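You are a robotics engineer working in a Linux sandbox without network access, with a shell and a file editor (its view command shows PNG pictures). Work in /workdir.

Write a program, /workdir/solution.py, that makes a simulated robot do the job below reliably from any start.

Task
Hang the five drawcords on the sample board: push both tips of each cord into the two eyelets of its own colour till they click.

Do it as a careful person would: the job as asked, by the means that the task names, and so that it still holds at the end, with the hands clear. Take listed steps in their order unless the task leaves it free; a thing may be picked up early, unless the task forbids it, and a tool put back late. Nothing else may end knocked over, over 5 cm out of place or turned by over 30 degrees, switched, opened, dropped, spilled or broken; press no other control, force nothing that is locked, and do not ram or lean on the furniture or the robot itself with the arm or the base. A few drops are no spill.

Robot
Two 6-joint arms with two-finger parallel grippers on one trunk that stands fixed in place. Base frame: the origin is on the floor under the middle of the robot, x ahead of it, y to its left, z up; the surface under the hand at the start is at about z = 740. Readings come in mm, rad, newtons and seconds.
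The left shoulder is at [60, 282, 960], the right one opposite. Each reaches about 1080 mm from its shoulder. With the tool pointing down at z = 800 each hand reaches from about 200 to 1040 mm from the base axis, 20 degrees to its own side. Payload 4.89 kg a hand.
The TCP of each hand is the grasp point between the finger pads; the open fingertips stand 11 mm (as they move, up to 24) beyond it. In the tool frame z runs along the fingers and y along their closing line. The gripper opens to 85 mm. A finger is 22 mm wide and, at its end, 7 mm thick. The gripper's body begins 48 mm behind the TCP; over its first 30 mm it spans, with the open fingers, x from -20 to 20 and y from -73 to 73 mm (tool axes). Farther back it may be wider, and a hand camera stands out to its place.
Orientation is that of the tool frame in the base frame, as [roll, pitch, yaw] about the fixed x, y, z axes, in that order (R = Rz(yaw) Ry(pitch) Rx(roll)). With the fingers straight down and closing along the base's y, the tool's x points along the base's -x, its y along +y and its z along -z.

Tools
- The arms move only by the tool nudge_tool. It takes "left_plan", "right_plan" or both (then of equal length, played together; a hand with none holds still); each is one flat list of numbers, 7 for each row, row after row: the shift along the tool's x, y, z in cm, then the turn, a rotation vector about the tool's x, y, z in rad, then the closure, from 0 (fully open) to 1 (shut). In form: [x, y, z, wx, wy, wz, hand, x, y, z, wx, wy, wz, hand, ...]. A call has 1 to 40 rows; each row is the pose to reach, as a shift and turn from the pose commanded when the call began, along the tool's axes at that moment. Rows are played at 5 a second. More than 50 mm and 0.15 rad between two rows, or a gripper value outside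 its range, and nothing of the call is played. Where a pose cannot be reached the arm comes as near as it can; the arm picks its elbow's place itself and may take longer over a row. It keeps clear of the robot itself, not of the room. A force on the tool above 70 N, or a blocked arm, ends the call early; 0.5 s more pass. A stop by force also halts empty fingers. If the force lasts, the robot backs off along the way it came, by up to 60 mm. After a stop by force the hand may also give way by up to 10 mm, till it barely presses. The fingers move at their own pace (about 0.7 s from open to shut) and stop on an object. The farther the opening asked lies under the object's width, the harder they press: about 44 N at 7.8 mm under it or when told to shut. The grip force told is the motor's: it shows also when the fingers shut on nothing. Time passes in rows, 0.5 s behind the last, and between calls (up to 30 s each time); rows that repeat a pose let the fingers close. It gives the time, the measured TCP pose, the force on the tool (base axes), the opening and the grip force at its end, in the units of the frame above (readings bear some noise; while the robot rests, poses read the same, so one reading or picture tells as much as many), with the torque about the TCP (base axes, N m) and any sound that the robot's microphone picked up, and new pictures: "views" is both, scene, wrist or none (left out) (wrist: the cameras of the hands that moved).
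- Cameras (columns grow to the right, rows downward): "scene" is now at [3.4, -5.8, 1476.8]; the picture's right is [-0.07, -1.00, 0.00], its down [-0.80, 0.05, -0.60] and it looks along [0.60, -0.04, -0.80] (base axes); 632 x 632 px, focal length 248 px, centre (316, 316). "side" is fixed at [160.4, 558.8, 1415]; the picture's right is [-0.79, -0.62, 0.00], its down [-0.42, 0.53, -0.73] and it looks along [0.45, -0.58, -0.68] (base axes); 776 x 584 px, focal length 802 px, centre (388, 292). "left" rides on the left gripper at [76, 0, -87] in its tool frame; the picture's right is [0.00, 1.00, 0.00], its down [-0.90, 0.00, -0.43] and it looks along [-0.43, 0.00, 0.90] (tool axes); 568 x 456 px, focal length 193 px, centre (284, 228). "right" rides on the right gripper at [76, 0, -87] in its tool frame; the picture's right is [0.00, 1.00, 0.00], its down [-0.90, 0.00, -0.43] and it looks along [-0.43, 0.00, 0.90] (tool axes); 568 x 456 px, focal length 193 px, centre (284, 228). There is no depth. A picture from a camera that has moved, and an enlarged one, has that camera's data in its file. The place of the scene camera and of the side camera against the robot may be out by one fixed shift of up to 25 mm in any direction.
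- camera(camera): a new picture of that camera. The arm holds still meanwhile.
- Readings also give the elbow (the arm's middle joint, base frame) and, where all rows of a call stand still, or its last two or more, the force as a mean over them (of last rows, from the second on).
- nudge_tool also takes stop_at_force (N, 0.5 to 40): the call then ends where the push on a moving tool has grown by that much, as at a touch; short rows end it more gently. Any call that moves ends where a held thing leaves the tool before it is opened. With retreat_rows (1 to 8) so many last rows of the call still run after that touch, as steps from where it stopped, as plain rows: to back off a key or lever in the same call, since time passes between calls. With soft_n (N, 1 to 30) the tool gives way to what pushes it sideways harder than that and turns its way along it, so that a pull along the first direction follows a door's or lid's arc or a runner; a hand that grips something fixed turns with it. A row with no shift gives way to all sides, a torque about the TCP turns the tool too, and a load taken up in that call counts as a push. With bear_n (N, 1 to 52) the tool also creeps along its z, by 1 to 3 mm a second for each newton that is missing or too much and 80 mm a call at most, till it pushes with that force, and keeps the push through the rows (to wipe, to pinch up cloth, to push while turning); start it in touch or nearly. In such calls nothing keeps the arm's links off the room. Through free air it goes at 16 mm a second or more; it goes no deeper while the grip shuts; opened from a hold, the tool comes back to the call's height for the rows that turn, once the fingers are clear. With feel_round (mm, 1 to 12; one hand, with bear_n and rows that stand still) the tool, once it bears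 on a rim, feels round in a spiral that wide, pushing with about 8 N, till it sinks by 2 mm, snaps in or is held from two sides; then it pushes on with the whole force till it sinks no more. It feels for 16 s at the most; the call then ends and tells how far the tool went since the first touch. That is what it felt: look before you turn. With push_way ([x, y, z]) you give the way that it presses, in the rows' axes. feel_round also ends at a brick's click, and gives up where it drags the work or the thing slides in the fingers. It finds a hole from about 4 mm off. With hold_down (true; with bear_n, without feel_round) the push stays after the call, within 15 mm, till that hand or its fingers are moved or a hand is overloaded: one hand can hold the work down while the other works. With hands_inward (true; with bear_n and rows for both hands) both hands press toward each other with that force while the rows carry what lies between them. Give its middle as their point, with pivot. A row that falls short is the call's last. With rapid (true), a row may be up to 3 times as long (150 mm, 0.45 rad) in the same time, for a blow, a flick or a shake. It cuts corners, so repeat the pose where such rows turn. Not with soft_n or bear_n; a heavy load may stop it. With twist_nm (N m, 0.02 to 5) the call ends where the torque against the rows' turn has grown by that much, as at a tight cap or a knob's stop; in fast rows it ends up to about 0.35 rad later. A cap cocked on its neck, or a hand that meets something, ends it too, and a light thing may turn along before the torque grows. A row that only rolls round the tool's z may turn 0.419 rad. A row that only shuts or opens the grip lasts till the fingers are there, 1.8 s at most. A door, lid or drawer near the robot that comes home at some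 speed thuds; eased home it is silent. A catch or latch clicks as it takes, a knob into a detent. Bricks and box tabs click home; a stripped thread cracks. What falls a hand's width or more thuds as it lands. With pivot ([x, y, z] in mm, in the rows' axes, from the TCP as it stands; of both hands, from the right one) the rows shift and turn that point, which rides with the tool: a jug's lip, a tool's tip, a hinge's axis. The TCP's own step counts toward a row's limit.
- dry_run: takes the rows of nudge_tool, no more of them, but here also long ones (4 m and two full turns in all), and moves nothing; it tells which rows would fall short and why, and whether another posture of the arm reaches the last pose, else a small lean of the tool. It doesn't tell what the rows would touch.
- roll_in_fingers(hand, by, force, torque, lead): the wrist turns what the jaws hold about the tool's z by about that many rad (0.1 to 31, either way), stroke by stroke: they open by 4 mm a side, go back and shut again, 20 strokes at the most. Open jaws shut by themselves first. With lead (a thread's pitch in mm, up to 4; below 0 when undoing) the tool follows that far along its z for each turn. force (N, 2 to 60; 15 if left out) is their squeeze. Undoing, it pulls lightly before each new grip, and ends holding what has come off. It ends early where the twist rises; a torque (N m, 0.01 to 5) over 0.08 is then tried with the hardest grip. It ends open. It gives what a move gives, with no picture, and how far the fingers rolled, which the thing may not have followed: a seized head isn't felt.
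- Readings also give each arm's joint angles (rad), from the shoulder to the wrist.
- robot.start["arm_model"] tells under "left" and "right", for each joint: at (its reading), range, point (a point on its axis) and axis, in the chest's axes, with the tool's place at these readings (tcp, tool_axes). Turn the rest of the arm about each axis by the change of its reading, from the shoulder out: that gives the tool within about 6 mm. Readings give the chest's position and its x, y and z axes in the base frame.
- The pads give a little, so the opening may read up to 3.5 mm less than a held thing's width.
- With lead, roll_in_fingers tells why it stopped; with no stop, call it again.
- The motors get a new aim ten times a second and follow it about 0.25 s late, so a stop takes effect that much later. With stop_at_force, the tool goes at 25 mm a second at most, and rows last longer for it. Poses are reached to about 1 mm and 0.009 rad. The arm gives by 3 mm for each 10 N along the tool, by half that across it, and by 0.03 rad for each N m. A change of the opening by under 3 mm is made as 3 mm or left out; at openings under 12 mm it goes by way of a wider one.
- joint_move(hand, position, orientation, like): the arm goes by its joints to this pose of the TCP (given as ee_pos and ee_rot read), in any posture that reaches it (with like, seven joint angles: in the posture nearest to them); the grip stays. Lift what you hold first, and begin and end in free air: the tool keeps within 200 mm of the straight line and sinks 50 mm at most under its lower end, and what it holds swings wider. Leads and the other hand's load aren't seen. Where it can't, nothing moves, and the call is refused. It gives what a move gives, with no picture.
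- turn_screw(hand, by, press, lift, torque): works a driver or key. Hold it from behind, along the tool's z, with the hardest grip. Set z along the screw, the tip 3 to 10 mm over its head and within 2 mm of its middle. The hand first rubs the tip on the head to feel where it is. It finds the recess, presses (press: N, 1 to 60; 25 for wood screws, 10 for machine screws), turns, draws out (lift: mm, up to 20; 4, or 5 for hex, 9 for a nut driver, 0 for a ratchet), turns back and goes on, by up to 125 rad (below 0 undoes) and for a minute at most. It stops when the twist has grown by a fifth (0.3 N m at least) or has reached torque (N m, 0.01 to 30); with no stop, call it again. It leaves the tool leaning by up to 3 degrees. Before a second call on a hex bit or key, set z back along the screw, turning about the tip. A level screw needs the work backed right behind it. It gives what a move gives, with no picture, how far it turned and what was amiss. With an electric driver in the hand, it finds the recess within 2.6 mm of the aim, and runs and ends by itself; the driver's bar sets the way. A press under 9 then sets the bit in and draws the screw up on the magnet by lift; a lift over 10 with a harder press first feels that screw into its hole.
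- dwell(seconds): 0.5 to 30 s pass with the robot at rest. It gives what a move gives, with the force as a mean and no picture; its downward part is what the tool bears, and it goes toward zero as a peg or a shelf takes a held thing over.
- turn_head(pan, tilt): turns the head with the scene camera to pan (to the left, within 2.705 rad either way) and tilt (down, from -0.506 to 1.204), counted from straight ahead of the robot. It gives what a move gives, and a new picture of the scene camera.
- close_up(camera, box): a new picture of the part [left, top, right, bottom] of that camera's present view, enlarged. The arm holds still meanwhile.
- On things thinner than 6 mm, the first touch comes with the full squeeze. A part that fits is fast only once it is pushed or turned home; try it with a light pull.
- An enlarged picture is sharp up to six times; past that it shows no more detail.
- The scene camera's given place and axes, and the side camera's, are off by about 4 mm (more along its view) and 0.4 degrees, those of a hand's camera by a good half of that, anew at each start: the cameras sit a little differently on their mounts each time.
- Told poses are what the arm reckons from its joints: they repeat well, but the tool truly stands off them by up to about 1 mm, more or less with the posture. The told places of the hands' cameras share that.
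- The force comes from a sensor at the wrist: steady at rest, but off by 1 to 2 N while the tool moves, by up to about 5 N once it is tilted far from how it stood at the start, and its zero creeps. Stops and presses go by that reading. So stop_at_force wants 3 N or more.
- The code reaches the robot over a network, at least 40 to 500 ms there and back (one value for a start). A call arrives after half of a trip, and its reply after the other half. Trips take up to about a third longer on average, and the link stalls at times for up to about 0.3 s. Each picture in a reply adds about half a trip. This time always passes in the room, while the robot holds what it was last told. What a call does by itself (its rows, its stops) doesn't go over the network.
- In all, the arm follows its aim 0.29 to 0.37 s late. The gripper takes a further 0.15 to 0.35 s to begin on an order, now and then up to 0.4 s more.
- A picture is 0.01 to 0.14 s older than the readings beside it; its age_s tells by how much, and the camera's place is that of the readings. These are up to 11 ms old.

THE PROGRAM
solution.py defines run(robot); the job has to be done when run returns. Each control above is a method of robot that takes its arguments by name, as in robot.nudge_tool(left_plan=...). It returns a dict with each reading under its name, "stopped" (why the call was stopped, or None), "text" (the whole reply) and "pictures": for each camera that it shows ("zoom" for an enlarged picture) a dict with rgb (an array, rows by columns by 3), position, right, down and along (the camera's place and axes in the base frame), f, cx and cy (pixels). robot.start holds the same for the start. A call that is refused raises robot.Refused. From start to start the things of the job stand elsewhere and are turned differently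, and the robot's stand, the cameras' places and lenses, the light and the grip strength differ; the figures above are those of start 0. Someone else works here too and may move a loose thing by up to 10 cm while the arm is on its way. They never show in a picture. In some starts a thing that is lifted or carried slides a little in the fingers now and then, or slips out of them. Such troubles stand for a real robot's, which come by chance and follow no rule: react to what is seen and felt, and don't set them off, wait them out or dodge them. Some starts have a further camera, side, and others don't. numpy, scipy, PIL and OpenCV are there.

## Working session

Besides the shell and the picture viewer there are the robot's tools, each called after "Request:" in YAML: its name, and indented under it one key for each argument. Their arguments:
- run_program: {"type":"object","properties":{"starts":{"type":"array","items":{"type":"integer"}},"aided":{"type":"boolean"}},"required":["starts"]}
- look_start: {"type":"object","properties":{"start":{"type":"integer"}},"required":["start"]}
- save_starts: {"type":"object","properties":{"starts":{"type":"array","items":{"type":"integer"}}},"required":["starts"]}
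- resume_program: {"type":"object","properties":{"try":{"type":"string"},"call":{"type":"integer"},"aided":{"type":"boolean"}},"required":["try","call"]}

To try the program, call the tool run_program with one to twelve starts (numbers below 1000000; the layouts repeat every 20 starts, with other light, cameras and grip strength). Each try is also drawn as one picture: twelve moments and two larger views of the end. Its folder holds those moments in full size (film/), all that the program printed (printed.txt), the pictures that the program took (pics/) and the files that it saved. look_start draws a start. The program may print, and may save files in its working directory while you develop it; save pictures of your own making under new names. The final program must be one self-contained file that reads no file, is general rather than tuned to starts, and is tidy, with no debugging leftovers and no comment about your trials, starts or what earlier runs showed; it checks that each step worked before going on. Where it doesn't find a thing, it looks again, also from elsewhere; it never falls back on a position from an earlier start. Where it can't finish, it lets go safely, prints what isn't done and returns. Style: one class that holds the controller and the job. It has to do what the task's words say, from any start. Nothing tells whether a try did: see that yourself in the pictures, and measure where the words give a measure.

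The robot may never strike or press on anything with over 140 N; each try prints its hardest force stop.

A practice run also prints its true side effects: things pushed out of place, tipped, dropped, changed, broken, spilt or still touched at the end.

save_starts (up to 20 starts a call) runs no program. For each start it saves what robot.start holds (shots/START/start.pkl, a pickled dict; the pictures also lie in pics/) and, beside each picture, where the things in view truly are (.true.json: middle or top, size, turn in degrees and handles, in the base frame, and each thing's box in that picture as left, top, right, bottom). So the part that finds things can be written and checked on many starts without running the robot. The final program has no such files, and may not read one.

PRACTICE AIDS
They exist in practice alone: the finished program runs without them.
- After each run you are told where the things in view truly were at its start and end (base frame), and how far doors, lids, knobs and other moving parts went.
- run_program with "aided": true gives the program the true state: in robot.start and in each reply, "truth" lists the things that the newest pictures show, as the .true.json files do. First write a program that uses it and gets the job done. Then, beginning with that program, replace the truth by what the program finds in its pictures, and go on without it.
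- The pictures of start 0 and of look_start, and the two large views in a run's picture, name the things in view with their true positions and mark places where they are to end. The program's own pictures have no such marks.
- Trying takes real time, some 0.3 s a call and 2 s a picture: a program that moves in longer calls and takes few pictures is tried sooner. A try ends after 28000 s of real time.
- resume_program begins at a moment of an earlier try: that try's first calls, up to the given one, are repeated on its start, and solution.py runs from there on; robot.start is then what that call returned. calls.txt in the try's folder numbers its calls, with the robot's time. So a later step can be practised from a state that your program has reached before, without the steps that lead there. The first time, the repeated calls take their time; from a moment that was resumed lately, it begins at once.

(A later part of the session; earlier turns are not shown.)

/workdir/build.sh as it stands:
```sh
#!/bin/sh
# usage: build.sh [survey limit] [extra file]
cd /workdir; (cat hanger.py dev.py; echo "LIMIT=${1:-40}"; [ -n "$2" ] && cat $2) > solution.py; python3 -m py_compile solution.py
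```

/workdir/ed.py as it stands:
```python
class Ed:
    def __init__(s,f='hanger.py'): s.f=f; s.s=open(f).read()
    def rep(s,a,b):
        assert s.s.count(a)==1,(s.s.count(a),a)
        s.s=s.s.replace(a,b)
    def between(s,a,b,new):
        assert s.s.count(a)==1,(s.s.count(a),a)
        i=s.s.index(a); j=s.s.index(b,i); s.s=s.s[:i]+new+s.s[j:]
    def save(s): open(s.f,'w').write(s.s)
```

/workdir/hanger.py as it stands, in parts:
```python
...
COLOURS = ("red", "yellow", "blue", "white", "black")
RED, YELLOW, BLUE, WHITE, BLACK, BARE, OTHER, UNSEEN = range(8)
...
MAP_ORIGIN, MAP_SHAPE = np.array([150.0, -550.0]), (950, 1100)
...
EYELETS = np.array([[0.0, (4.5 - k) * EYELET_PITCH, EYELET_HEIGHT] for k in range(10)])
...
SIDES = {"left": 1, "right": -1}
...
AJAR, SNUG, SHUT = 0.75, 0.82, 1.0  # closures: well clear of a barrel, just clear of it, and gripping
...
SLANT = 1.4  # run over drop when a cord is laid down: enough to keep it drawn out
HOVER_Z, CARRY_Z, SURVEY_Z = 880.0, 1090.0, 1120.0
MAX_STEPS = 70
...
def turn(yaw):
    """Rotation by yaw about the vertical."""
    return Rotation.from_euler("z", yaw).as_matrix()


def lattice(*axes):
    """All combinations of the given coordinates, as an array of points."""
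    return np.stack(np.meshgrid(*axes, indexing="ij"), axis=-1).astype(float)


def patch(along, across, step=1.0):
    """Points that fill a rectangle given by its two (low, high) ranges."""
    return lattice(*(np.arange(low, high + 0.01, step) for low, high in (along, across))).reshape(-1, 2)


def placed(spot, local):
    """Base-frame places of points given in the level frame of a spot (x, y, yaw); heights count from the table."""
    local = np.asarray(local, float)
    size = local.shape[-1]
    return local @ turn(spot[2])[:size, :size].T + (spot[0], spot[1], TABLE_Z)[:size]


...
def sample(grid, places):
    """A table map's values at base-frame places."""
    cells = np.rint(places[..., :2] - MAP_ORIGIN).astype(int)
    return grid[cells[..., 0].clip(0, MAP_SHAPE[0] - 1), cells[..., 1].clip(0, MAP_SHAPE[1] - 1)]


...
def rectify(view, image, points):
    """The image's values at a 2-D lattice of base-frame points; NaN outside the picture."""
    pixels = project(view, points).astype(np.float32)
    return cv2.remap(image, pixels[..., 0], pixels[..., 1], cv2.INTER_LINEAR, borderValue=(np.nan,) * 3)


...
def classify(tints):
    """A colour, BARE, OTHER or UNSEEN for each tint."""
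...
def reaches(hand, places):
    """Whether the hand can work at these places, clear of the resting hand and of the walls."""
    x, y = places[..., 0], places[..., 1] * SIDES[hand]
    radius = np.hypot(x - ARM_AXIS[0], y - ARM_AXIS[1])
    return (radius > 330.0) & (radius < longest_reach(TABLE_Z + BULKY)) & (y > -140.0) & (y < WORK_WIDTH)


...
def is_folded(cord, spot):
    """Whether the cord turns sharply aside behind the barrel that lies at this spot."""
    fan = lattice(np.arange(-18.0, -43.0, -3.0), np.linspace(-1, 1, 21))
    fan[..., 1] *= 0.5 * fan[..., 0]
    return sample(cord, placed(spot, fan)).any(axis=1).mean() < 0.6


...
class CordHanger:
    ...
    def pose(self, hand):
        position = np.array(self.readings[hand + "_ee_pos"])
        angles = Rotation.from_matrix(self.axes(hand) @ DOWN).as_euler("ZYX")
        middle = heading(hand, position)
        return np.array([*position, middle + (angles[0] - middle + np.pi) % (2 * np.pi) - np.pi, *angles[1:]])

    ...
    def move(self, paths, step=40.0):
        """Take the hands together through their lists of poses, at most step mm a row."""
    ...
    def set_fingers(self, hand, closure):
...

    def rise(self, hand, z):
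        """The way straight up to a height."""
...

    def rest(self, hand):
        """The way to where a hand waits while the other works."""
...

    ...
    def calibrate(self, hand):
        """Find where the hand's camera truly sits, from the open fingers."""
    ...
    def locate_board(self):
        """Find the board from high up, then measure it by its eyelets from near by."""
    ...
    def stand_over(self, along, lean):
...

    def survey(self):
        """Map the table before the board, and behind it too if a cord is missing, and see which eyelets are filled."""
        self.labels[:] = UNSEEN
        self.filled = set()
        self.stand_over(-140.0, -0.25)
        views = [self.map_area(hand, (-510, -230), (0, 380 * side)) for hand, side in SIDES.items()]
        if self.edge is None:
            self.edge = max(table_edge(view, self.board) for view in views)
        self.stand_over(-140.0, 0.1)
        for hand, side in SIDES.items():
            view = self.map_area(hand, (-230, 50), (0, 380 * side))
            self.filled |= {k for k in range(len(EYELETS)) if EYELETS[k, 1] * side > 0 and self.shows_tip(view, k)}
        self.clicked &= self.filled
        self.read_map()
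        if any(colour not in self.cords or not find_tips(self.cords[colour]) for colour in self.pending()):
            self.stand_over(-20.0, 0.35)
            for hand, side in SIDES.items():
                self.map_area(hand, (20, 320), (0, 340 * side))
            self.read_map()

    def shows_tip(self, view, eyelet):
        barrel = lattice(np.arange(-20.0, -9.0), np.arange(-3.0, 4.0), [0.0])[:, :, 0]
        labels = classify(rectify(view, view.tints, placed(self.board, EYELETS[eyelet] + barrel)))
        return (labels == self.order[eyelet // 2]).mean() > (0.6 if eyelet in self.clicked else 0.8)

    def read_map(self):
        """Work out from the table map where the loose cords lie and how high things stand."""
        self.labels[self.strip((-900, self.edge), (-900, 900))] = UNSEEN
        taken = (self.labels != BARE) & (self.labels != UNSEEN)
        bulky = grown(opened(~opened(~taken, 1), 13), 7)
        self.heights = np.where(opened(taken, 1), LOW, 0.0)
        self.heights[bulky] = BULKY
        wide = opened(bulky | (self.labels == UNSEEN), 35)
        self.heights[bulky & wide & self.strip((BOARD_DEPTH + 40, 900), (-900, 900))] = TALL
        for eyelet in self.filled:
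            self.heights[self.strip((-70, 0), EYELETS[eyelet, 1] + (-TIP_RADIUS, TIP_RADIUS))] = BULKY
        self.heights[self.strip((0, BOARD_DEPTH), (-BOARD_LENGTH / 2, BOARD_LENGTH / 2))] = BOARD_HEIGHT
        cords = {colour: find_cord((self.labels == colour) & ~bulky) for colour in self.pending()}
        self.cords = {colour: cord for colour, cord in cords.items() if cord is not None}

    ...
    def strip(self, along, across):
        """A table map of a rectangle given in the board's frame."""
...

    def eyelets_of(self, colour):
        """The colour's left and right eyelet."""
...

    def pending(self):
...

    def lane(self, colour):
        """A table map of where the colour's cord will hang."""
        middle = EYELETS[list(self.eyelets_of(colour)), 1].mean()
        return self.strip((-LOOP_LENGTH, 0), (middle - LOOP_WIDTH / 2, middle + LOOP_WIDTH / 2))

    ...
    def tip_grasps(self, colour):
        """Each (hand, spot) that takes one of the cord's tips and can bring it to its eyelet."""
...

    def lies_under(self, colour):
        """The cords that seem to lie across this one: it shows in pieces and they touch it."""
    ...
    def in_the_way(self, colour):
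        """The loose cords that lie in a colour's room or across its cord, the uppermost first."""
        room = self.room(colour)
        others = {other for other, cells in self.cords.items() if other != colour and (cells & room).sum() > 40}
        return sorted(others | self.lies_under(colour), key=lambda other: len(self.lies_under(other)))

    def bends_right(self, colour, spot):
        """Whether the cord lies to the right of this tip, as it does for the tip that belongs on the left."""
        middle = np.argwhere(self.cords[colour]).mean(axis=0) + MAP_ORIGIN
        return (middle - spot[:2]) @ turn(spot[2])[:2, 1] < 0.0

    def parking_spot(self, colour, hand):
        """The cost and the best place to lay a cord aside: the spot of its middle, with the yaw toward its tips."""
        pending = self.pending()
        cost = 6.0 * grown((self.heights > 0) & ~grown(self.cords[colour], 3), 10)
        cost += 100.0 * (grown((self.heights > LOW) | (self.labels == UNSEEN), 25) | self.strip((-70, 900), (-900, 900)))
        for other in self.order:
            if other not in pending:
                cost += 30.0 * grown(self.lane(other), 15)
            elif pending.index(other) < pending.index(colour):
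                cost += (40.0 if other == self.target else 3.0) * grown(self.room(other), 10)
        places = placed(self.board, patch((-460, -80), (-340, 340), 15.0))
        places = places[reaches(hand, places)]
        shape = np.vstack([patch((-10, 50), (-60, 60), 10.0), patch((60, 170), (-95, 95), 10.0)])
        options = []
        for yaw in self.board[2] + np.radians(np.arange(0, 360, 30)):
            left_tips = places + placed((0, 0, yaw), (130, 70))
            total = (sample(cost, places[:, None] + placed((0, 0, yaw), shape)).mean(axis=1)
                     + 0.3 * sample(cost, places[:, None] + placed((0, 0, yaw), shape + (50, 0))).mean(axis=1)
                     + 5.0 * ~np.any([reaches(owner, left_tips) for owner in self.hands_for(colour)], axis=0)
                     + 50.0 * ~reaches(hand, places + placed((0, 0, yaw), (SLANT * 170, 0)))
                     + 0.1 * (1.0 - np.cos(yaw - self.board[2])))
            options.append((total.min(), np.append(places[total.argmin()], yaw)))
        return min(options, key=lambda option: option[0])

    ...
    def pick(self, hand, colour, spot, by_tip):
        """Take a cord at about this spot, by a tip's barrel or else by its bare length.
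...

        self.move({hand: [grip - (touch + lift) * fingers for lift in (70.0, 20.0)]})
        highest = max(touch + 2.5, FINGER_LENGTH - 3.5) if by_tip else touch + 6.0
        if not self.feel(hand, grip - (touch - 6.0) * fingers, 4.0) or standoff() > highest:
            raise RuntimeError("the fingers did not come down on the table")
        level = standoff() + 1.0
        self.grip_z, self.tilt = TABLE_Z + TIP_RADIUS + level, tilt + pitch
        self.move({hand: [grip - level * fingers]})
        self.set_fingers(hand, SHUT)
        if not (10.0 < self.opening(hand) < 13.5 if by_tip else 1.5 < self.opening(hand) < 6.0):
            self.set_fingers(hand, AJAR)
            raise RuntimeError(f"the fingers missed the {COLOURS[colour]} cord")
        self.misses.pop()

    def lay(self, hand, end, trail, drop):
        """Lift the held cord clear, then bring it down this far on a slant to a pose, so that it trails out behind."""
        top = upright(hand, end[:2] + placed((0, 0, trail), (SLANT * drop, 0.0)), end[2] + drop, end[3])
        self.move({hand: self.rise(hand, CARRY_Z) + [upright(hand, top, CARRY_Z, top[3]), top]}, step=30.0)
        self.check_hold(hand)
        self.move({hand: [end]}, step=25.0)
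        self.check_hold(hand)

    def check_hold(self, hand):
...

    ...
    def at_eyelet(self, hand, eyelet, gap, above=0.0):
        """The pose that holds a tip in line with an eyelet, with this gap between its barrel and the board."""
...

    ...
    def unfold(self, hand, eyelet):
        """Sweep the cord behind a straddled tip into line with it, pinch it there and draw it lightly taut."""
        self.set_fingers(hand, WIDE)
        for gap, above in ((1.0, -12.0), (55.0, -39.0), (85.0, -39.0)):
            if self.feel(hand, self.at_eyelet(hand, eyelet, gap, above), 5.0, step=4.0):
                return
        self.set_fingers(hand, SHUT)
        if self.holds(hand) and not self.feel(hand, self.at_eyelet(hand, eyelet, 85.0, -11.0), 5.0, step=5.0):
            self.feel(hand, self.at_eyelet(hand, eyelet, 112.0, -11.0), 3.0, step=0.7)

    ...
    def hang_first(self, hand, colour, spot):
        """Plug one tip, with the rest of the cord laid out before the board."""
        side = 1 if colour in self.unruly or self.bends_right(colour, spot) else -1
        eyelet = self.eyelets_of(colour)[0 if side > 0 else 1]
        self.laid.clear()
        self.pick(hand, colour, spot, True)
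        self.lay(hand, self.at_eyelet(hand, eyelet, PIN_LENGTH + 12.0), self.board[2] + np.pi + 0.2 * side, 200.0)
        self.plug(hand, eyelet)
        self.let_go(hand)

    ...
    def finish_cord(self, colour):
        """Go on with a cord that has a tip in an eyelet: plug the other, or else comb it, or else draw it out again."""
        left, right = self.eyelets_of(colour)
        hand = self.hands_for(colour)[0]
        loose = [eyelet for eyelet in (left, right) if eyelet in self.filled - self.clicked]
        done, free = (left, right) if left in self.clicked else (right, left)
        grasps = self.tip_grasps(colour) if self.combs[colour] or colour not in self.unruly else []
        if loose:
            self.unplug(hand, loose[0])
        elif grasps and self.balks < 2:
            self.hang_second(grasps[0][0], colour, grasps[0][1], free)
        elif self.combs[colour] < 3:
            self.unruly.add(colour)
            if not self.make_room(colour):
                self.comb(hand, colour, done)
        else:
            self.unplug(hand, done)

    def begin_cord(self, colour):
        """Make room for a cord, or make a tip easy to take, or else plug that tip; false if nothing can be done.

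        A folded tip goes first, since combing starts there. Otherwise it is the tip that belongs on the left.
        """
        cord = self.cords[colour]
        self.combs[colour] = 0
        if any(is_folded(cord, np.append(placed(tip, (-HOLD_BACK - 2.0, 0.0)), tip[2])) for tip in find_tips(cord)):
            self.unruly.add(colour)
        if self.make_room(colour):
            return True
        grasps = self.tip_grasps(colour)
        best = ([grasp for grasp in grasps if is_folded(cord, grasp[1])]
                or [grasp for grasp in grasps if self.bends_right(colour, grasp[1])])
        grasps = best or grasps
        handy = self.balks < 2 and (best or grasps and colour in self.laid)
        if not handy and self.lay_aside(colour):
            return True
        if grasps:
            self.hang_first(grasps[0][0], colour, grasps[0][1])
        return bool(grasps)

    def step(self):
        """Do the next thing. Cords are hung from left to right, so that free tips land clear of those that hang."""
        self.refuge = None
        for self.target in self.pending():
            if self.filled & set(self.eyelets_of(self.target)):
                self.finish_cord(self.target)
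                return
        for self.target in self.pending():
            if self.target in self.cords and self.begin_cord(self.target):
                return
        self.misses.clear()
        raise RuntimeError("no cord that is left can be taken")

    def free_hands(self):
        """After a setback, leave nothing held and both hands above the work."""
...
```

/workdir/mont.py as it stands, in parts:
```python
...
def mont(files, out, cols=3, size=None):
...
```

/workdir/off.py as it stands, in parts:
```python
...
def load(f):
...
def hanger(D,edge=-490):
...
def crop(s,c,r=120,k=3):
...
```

View /workdir/view/b.png

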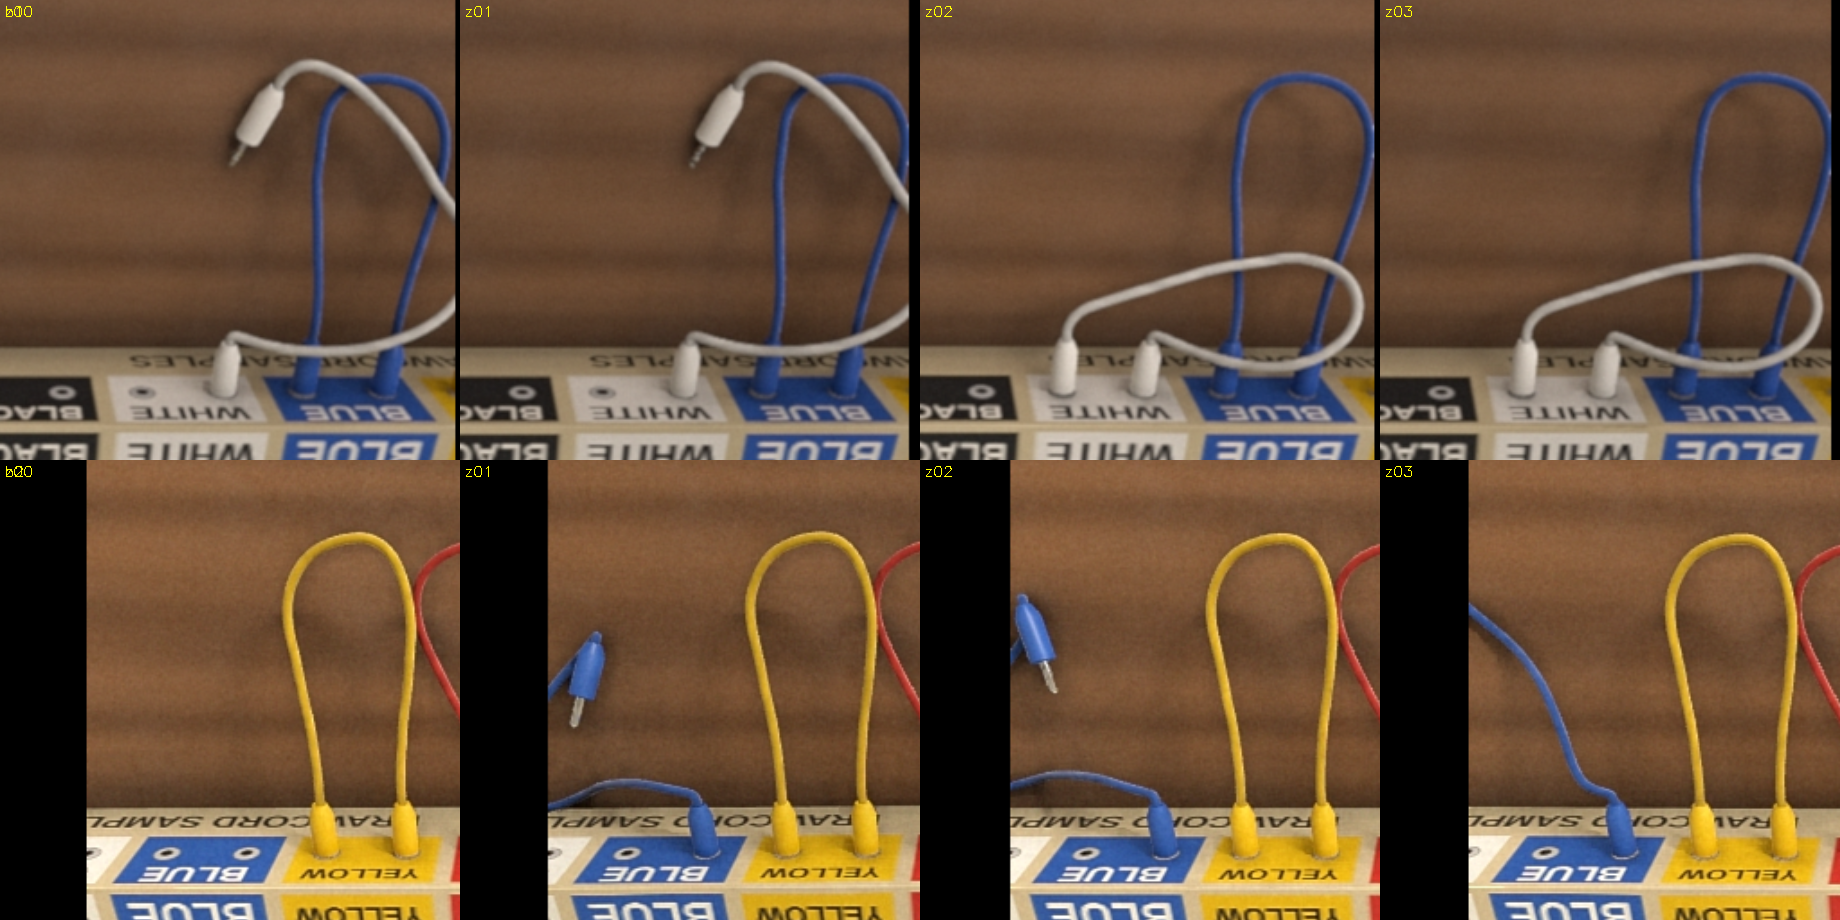

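```bash
cd /workdir && grep -A14 "UNFOLD" runs/030_start31/log.txt | cut -c1-200 | sed -n 1,8p;  grep -A20 "COMB" runs/030_start11/log.txt | cut -c1-170 | sed -n 4,20p; cat tv3.py; python3 tv3.py runs/030_start31/tip14.pkl runs/030_start11/tip09.pkl runs/030_start31/tip17.pkl runs/030_start31/tip11.pkl
```

```text
  UNFOLD right 4
    205 411.9 r 1 [726.    12.6  811.6   -0.01  -0.    -0.01] err [-0.1  0.1  0. ] F [0.7, 0.1, -0.3] w 44.4   
    206 413.7 r 4 [725.4   11.2  799.6   -0.01   0.01   0.  ] err [-0.35 -0.89  0.1 ] F [-0.5, -3.4, 1.7] w 44.0 {'stop_at_force': 5.0}  
    207 415.9 r 16 [712.7   11.5  793.8    0.     0.01   0.  ] err [40.95 -0.88 21.3 ] F [0.6, -1.3, -0.1] w 44.4 {'stop_at_force': 5.0}  6 (right hand): the force on the tool changed by as muc 
  held
    208 417.5 r 1 [713.6  11.3 793.2   0.    0.    0. ] err [ 0.9 -0.2 -0.6] F [0.9, -3.0, -1.1] w 21.5   
    209 419.4 r 4 [713.8  11.4 880.5   0.   -0.   -0. ] err [0.2 0.1 0.5] F [0.0, 0.0, -0.7] w 21.1   
  end [-27.  -1.]
    167 259.4 r 12 [725.4   11.2  812.5   -0.01   0.     0.  ] err [ 0.18 -0.27  1.  ] F [0.7, 0.1, 0.7] w 21.1 {'stop_at_force': 5.0}  
  UNFOLD right 4
    168 260.7 r 1 [725.5   11.3  812.4   -0.01   0.    -0.01] err [ 0.1  0.1 -0.1] F [0.5, 0.3, 0.5] w 44.4   
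    169 262.2 r 4 [724.6   11.7  799.1   -0.01   0.     0.  ] err [-0.62  0.23 -0.4 ] F [-0.2, 0.0, 0.9] w 44.4 {'stop_at_force': 5.0}  
    170 265.9 r 15 [671.4  11.6 772.4  -0.   -0.    0. ] err [ 0.18 -0.38 -0.1 ] F [1.4, -0.5, 0.4] w 44.4 {'stop_at_force': 5.0}  
    171 268.1 r 8 [641.5   13.   772.8   -0.01  -0.     0.  ] err [0.28 0.73 0.3 ] F [1.2, -0.1, 0.8] w 44.4 {'stop_at_force': 5.0}  
    172 269.8 r 1 [641.3   12.2  772.3   -0.01  -0.    -0.  ] err [-0.2 -0.8 -0.5] F [1.4, -0.5, 0.9] w 3.3   
    173 271.9 r 6 [641.2   12.8  801.2   -0.01  -0.     0.  ] err [-0.02  0.53  0.7 ] F [-0.5, -0.3, -0.2] w 3.3 {'stop_at_force': 5.0}  
    174 276.4 r 39 [629.9   12.9  800.9   -0.01  -0.    -0.  ] err [15.68  0.37  0.4 ] F [2.4, -0.6, 0.1] w 3.3 {'stop_at_force': 3.0}  20 (right hand): the force on the 
  held
    175 279.6 r 11 [647.6  -17.7  766.5    0.43   0.     0.  ] err [-1.33  1.38  1.  ] F [1.3, 1.1, 1.8] w 3.3 {'stop_at_force': 4.0}  11 (right hand): the force on the t
    176 280.9 r 1 [647.3  -17.8  766.3    0.43   0.     0.  ] err [-0.3 -0.1 -0.2] F [0.2, -0.5, 0.2] w 30.0   
    177 284.4 r 22 [591.7  -46.7  766.5    0.44   0.     0.  ] err [40.98 19.97  1.  ] F [0.6, -0.2, 0.7] w 30.0 {'stop_at_force': 4.0}  15 (right hand): the force on the
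    178 285.8 r 10 [585.9  -49.9  766.3    0.44   0.     0.  ] err [35.18 16.77  0.8 ] F [1.1, 0.7, 0.2] w 30.0 {'stop_at_force': 4.0}  4 (right hand): the force on the t
    179 287.1 r 8 [580.7  -51.9  766.7    0.45   0.    -0.  ] err [29.98 14.77  1.2 ] F [1.1, 0.5, 0.0] w 30.0 {'stop_at_force': 4.0}  4 (right hand): the force on the to
    180 289.1 r 7 [550.8  -66.3  764.4    0.45   0.    -0.  ] err [ 0.08  0.37 -1.1 ] F [0.0, 0.0, 0.1] w 30.0 {'stop_at_force': 4.0}  
    181 290.6 r 1 [550.8  -66.3  764.6    0.45   0.    -0.  ] err [0.  0.  0.2] F [0.2, 0.1, 1.2] w 3.7   
import sys
from off import *
import re
src=open('hanger.py').read().replace("return tips[merits.argmax()] if merits.max() > 6.8 else None","return np.append(tips[merits.argmax()],merits.max())")
G={}; exec(src,G)
ims=[]
for f in sys.argv[1:]:
  for T in tipdata([f]):
    tip=G['fit_tip'](T['views'],T['colour'],T['spot'])
    print(f,len(T['views']),(tip[:3]-(0,0,740),np.degrees(tip[3:5]),tip[5]))
    row=[];row2=[]
    for v in T['views']:
        p=H.placed(T['spot'],(0,0,6.0))
        im,pr=around(v,p,n=260); lab,_=around(v,p,n=260,img=PAL[H.classify(v.tints)])
        d=np.array([np.cos(tip[3])*np.cos(tip[4]),np.sin(tip[3])*np.cos(tip[4]),np.sin(tip[4])])
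        a,b=pr(tip[:3]-14*d),pr(tip[:3]+30*d); cv2.line(im,tuple(a.astype(int)),tuple(b.astype(int)),(0,255,0),1)
        row.append(im); row2.append(lab)
    while len(row)<3: row.append(row[0]*0); row2.append(row[0]*0)
    ims+=row+row2
mont(ims,'view/b.png',6)
runs/030_start31/tip14.pkl 3 (array([505.93, -88.73,  15.62]), array([332.02,  57.78]), np.float64(8.745244265210749))
runs/030_start11/tip09.pkl 3 (array([495.88, -70.61,  12.56]), array([308.18,  43.53]), np.float64(8.669575840544523))
runs/030_start31/tip17.pkl 3 (array([490.16, -95.19,   7.19]), array([258.75,  29.37]), np.float64(8.846098034192606))
runs/030_start31/tip11.pkl 3 (array([658.08, -42.41,  10.99]), array([341.42,  24.74]), np.float64(9.036396805537452))
```

View /workdir/view/b.png

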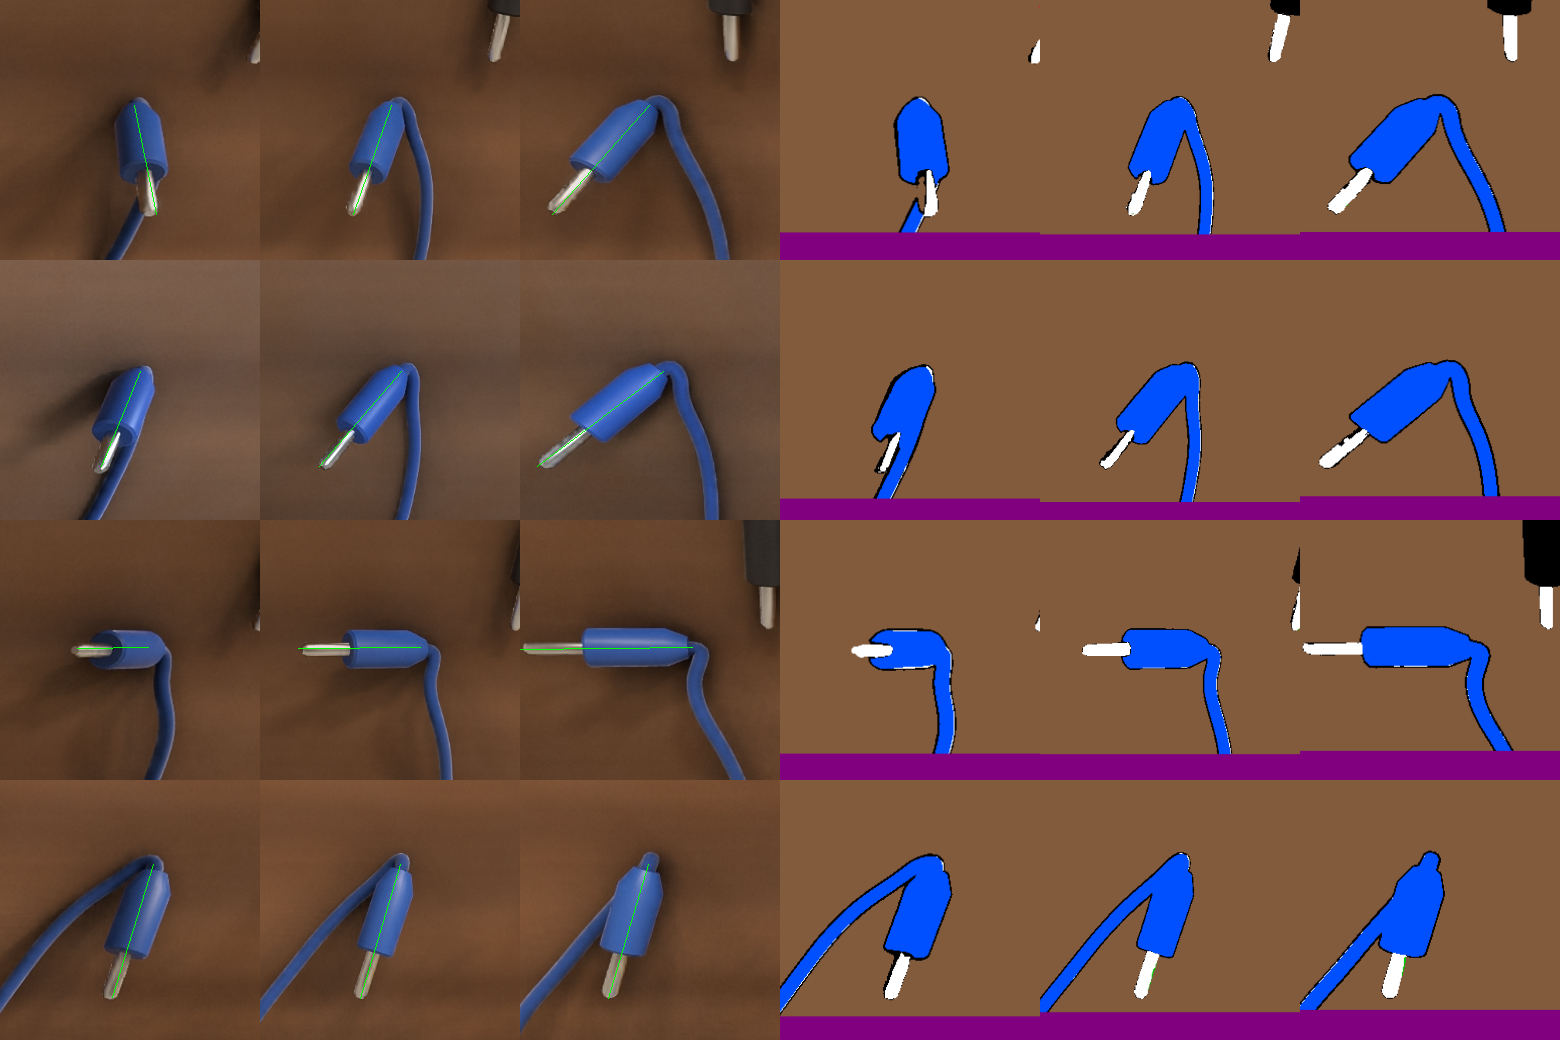

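```bash
cd /workdir && cat > t9.py <<'P'
from off import *
from multiprocessing import Pool
def one(f):
    D=load(f); out=[]
    for k in range(10):
        v=D['views'][2 if k<5 else 3]
        r=[]
        for al,ac in ((np.arange(-20.,-9),np.arange(-3.,4)),(np.arange(-23.,-9),np.arange(-4.,5))):
            b=H.lattice(al,ac,[0.0])[:,:,0]
            L=H.classify(H.rectify(v,v.tints,H.placed(D['board'],H.EYELETS[k]+b)))
            r.append((L==D['order'][k//2]).mean())
        out.append((f,k,k in D['filled'],D['order'][k//2],*r))
    return out
fs=sorted(glob.glob('runs/024_*/survey*.pkl'))[::2]+sorted(glob.glob('runs/030_*/survey*.pkl'))[::2]+sorted(glob.glob('runs/02[0-3]_*/survey*.pkl'))[::6]
print(len(fs))
with Pool(6) as p: R=sum(p.map(one,fs),[])
for c in range(5):
    for fl in (False,True):
        a=np.array([r[4:] for r in R if r[3]==c and r[2]==fl])
        if len(a): print(H.COLOURS[c],fl,len(a),np.percentile(a[:,0],[0,2,50,90,98,100]),np.percentile(a[:,1],[0,2,50,90,98,100]))
for r in R:
    if not r[2] and r[4]>0.35: print(r[0],r[1],'%.2f'%r[4],end='; ')
P
python3 t9.py | cut -c1-2500
```

```text
125
red False 34 [0.   0.   0.   0.25 0.27 0.27] [0.   0.   0.   0.19 0.21 0.21]
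red True 216 [0.9 1.  1.  1.  1.  1. ] [0.82 0.89 1.   1.   1.   1.  ]
yellow False 101 [0.   0.   0.09 0.27 0.27 0.27] [0.   0.   0.07 0.21 0.21 0.21]
yellow True 149 [0.95 1.   1.   1.   1.   1.  ] [0.87 0.91 0.99 1.   1.   1.  ]
blue False 140 [0.   0.   0.   0.19 0.74 0.79] [0.   0.   0.   0.15 0.79 0.83]
blue True 110 [0.62 0.69 1.   1.   1.   1.  ] [0.55 0.56 1.   1.   1.   1.  ]
white False 181 [0.   0.   0.17 0.27 0.51 0.58] [0.   0.   0.14 0.21 0.56 0.6 ]
white True 69 [1. 1. 1. 1. 1. 1.] [1. 1. 1. 1. 1. 1.]
black False 220 [0.   0.   0.01 0.1  0.18 0.18] [0.   0.   0.03 0.11 0.14 0.17]
black True 30 [1. 1. 1. 1. 1. 1.] [0.99 1.   1.   1.   1.   1.  ]
runs/030_start15/survey19.pkl 4 0.49; runs/030_start15/survey21.pkl 4 0.73; runs/030_start31/survey01.pkl 7 0.56; runs/030_start31/survey03.pkl 7 0.56; runs/030_start31/survey05.pkl 7 0.55; runs/030_start31/survey07.pkl 7 0.49; runs/030_start31/survey09.pkl 7 0.42; runs/030_start31/survey15.pkl 7 0.47; runs/030_start31/survey17.pkl 7 0.49; runs/030_start31/survey19.pkl 7 0.48; runs/030_start35/survey15.pkl 5 0.55; runs/030_start35/survey17.pkl 5 0.56; runs/030_start35/survey19.pkl 5 0.56; runs/030_start35/survey21.pkl 5 0.70; runs/030_start35/survey23.pkl 5 0.78; runs/030_start35/survey25.pkl 5 0.79; runs/030_start35/survey27.pkl 5 0.77; runs/021_start11/survey01.pkl 4 0.36; runs/023_start31/survey01.pkl 7 0.58; runs/023_start31/survey13.pkl 7 0.49; runs/023_start31/survey19.pkl 7 0.44; runs/023_start31/survey25.pkl 7 0.43; 
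```

```bash
cd /workdir && cp hanger.py hanger_v3.py && python3 - <<'P'
from ed import Ed
e=Ed()
e.rep('''        self.check_hold(hand)
        self.move({hand: [end]}, step=25.0)
''','''        self.readings = self.robot.dwell(seconds=1.0)  # a cord that still leans would be pushed ahead
        self.check_hold(hand)
        self.move({hand: [end]}, step=20.0)
''')
e.rep('''        options = []
        for yaw in self.board[2] + np.radians(np.arange(0, 360, 30)):
            left_tips = places + placed((0, 0, yaw), (130, 70))
''','''        brink = self.strip((-900, self.edge + 15.0), (-900, 900))
        options = []
        for yaw in self.board[2] + np.radians(np.arange(0, 360, 30)):
            left_tips = places + placed((0, 0, yaw), (130, 70))
            flipped_tips = places[:, None] + placed((0, 0, yaw), [(-140, -70), (-140, 70)])
''')
e.rep('''                     + 50.0 * ~reaches(hand, places + placed((0, 0, yaw), (SLANT * 170, 0)))
''','''                     + 50.0 * ~reaches(hand, places + placed((0, 0, yaw), (SLANT * 170, 0)))
                     + 50.0 * sample(brink, flipped_tips).any(axis=1)
''')
e.rep('''        self.labels[:] = UNSEEN
        self.filled = set()
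''','''        self.labels[:] = UNSEEN
        expected, self.filled = self.filled | self.clicked, set()
''')
e.rep('''            self.filled |= {k for k in range(len(EYELETS)) if EYELETS[k, 1] * side > 0 and self.shows_tip(view, k)}
''','''            self.filled |= {k for k in range(len(EYELETS))
                            if EYELETS[k, 1] * side > 0 and self.tip_share(view, k) > (0.35 if k in expected else 0.8)}
''')
e.between('''    def shows_tip(self''','''    def read_map''','''    def tip_share(self, view, eyelet):
        """How much of a barrel in this eyelet the view shows; a cord that lies across it hides a part."""
        barrel = lattice(np.arange(-20.0, -9.0), np.arange(-3.0, 4.0), [0.0])[:, :, 0]
        labels = classify(rectify(view, view.tints, placed(self.board, EYELETS[eyelet] + barrel)))
        return (labels == self.order[eyelet // 2]).mean()

''')
e.rep('''        self.set_fingers(hand, SHUT)
        self.check_hold(hand)
        self.clicked.discard(eyelet)
''','''        self.set_fingers(hand, SHUT)
        self.clicked.discard(eyelet)
        self.filled.discard(eyelet)
        self.check_hold(hand)
''')
e.between('''    def bends_right(self''','''    def parking_spot''','''    def bends_right(self, colour, spot):
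        """Whether the cord lies to the right of this tip, as it does for the tip that belongs on the left."""
        cells = (np.argwhere(self.cords[colour]) + MAP_ORIGIN - spot[:2]) @ turn(spot[2])[:2, :2]
        return cells[:, 1].sum() < 0.0

    def folds_right(self, colour, spot):
        """Whether the cord leaves the barrel at this spot toward the right."""
        beside = patch((-24, -4), (8, 22))
        left, right = (sample(self.cords[colour], placed(spot, beside * (1, side))).sum() for side in (1, -1))
        return right >= left

''')
e.rep('''        side = 1 if colour in self.unruly or self.bends_right(colour, spot) else -1
''','''        side = 1 if (self.folds_right if colour in self.unruly else self.bends_right)(colour, spot) else -1
''')
e.rep('''        best = ([grasp for grasp in grasps if is_folded(cord, grasp[1])]
                or [grasp for grasp in grasps if self.bends_right(colour, grasp[1])])
''','''        folded = [grasp for grasp in grasps if is_folded(cord, grasp[1])]
        best = ([grasp for grasp in folded if self.folds_right(colour, grasp[1])] or folded
                or [grasp for grasp in grasps if self.bends_right(colour, grasp[1])])
''')
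e.rep("self.at_eyelet(hand, eyelet, gap, above), 5.0, step=4.0)","self.at_eyelet(hand, eyelet, gap, above), 12.0, step=4.0)")
e.rep("elif self.combs[colour] < 3:","elif self.combs[colour] < 4:")
e.rep('''        others = {other for other, cells in self.cords.items() if other != colour and (cells & room).sum() > 40}
        return sorted(others | self.lies_under(colour), key=lambda other: len(self.lies_under(other)))
''','''        others = {other for other, cells in self.cords.items() if other != colour and (cells & room).sum() > 40}
        others = {other for other in others | self.lies_under(colour) if not self.is_anchored(other)}
        return sorted(others, key=lambda other: len(self.lies_under(other)))
''')
e.rep('''    def lane(self, colour):''','''    def is_anchored(self, colour):
        return not self.filled.isdisjoint(self.eyelets_of(colour))

    def lane(self, colour):''')
e.rep("if self.filled & set(self.eyelets_of(self.target)):","if self.is_anchored(self.target):")
e.save()
P
cat > t10.py <<'P'
from off import *
for f in ['runs/030_start15/survey11.pkl','runs/030_start35/survey11.pkl','runs/030_start31/survey09.pkl','runs/030_start11/survey07.pkl']:
    D=load(f); s=hanger(D); c=3 if '5/' in f else 2
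    ims=[]
    for h,sp in s.tip_grasps(c): print(f,h,sp,H.is_folded(s.cords[c],sp),s.folds_right(c,sp),s.bends_right(c,sp))
    cv2.imwrite('/tmp/c%s.png'%f[14:16],crop(s,np.argwhere(s.cords[c]).mean(0)+H.MAP_ORIGIN,100,2))
mont(['/tmp/c15.png','/tmp/c35.png','/tmp/c31.png','/tmp/c11.png'],'view/b.png',4,(400,400))
P
python3 t10.py
```

```text
runs/030_start15/survey11.pkl right [340.8   55.34  -2.02] True True True
runs/030_start15/survey11.pkl left [340.8   55.34  -2.02] True True True
runs/030_start35/survey11.pkl right [291.73  20.09   0.84] False True False
runs/030_start35/survey11.pkl right [342.78  94.    -2.02] True True True
runs/030_start35/survey11.pkl left [291.73  20.09   0.84] False True False
runs/030_start35/survey11.pkl left [342.78  94.    -2.02] True True True
runs/030_start31/survey09.pkl right [835.51 -31.54   0.86] True True True
runs/030_start31/survey09.pkl left [835.51 -31.54   0.86] True True True
runs/030_start11/survey07.pkl right [832.88 -31.92   0.82] True True True
runs/030_start11/survey07.pkl left [832.88 -31.92   0.82] True True True
```

View /workdir/view/b.png

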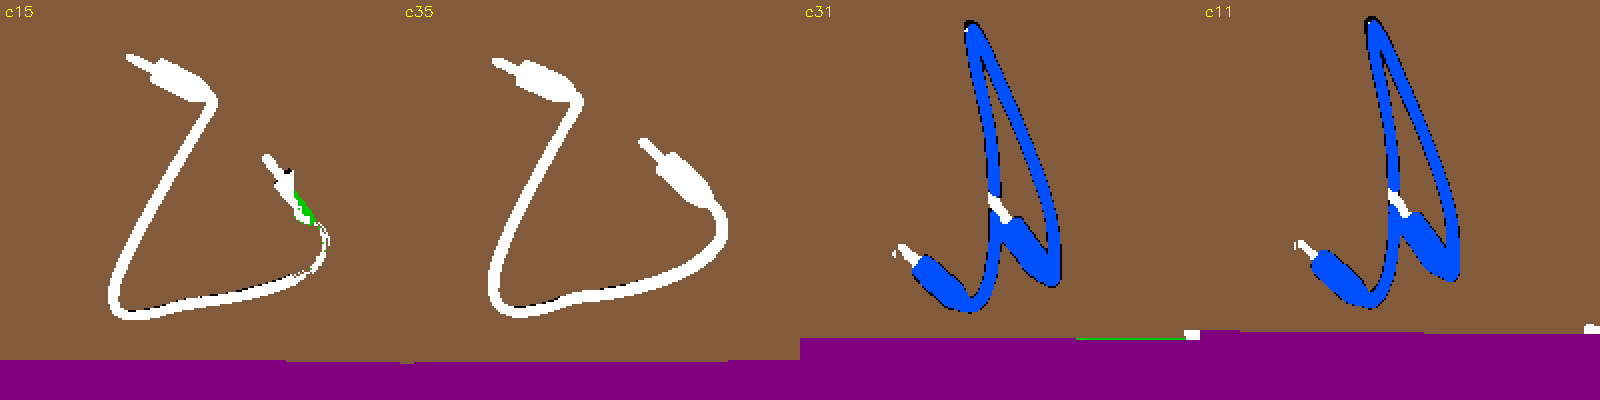

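```bash
cd /workdir && python3 - <<'P'
from ed import Ed
e=Ed()
e.between('''        side = 1 if (self.folds_right''','''        self.lay(hand, self.at_eyelet''','''        self.laid.clear()
        self.pick(hand, colour, spot, True)
        goes_right = self.folds_right if colour in self.unruly else self.bends_right
        side = 1 if goes_right(colour, self.pose(hand)[[0, 1, 3]]) else -1
        eyelet = self.eyelets_of(colour)[0 if side > 0 else 1]
''')
e.rep('''        """Plug one tip, with the rest of the cord laid out before the board."""''','''        """Plug one tip into the eyelet from which its cord bends toward the other, and lay the rest out before it."""''')
e.rep("MAX_STEPS = 70\n","MAX_STEPS, MAX_IDLE = 70, 3\n")
e.rep('''    def stand_over(self, along, lean):
        self.move({hand: self.rise(hand, HOVER_Z) + [
            np.array([*placed(self.board, (along, 170.0 * side)), SURVEY_Z, self.board[2], -lean, 0.0])]
            for hand, side in SIDES.items()})
''','''    def stand_over(self, along, lean):
        """Bring both cameras over the table; after a survey that led to nothing, to other places."""
        along, across = along - 25.0 * self.idle, 170.0 + 25.0 * self.idle
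        self.move({hand: self.rise(hand, HOVER_Z) + [
            np.array([*placed(self.board, (along, across * side)), SURVEY_Z, self.board[2], -lean, 0.0])]
            for hand, side in SIDES.items()})
''')
e.rep('''        self.balks = 0  # how often in a row a tip has failed to click
''','''        self.balks = 0  # how often in a row a tip has failed to click
        self.idle = 0  # how many surveys in a row have shown no cord that can be taken
''')
e.between('''    def step(self):''','''    def free_hands''','''    def step(self):
        """Do the next thing; false if there is none.

        Cords are hung from left to right, so that free tips land clear of those that hang.
        """
        self.refuge = None
        for self.target in self.pending():
            if self.is_anchored(self.target):
                self.finish_cord(self.target)
                return True
        for self.target in self.pending():
            if self.target in self.cords and self.begin_cord(self.target):
                return True
        self.misses.clear()
        return False

''')
e.between('''    def run(self):''','''def run(robot)''','''    def hang_all(self):
        """Survey and step till all cords hang, or till there is no way on."""
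        for _ in range(MAX_STEPS):
            try:
                self.survey()
                if not self.pending():
                    return
                self.idle = 0 if self.step() else self.idle + 1
                if self.idle > MAX_IDLE:
                    return
            except (RuntimeError, self.robot.Refused) as trouble:
                print(f"Setback: {trouble}")
                self.free_hands()

    def run(self):
        try:
            self.move({hand: self.rest(hand) for hand in SIDES})
            for hand in SIDES:
                self.calibrate(hand)
            self.locate_board()
        except (RuntimeError, self.robot.Refused) as trouble:
            print(f"Not done: no cord is hung, since {trouble}")
            return
        self.hang_all()
        if self.pending():
            print("Not done: not hung by both tips:", ", ".join(COLOURS[colour] for colour in self.pending()))
        else:
            print("All five cords are hung.")


''')
e.rep('''            if self.board is not None:
                return True
        return False
''','''            if self.board is not None:
                return
        raise RuntimeError("the sample board was not found")
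''')
e.save()
P
./build.sh 45
```

```text
(no output)
```

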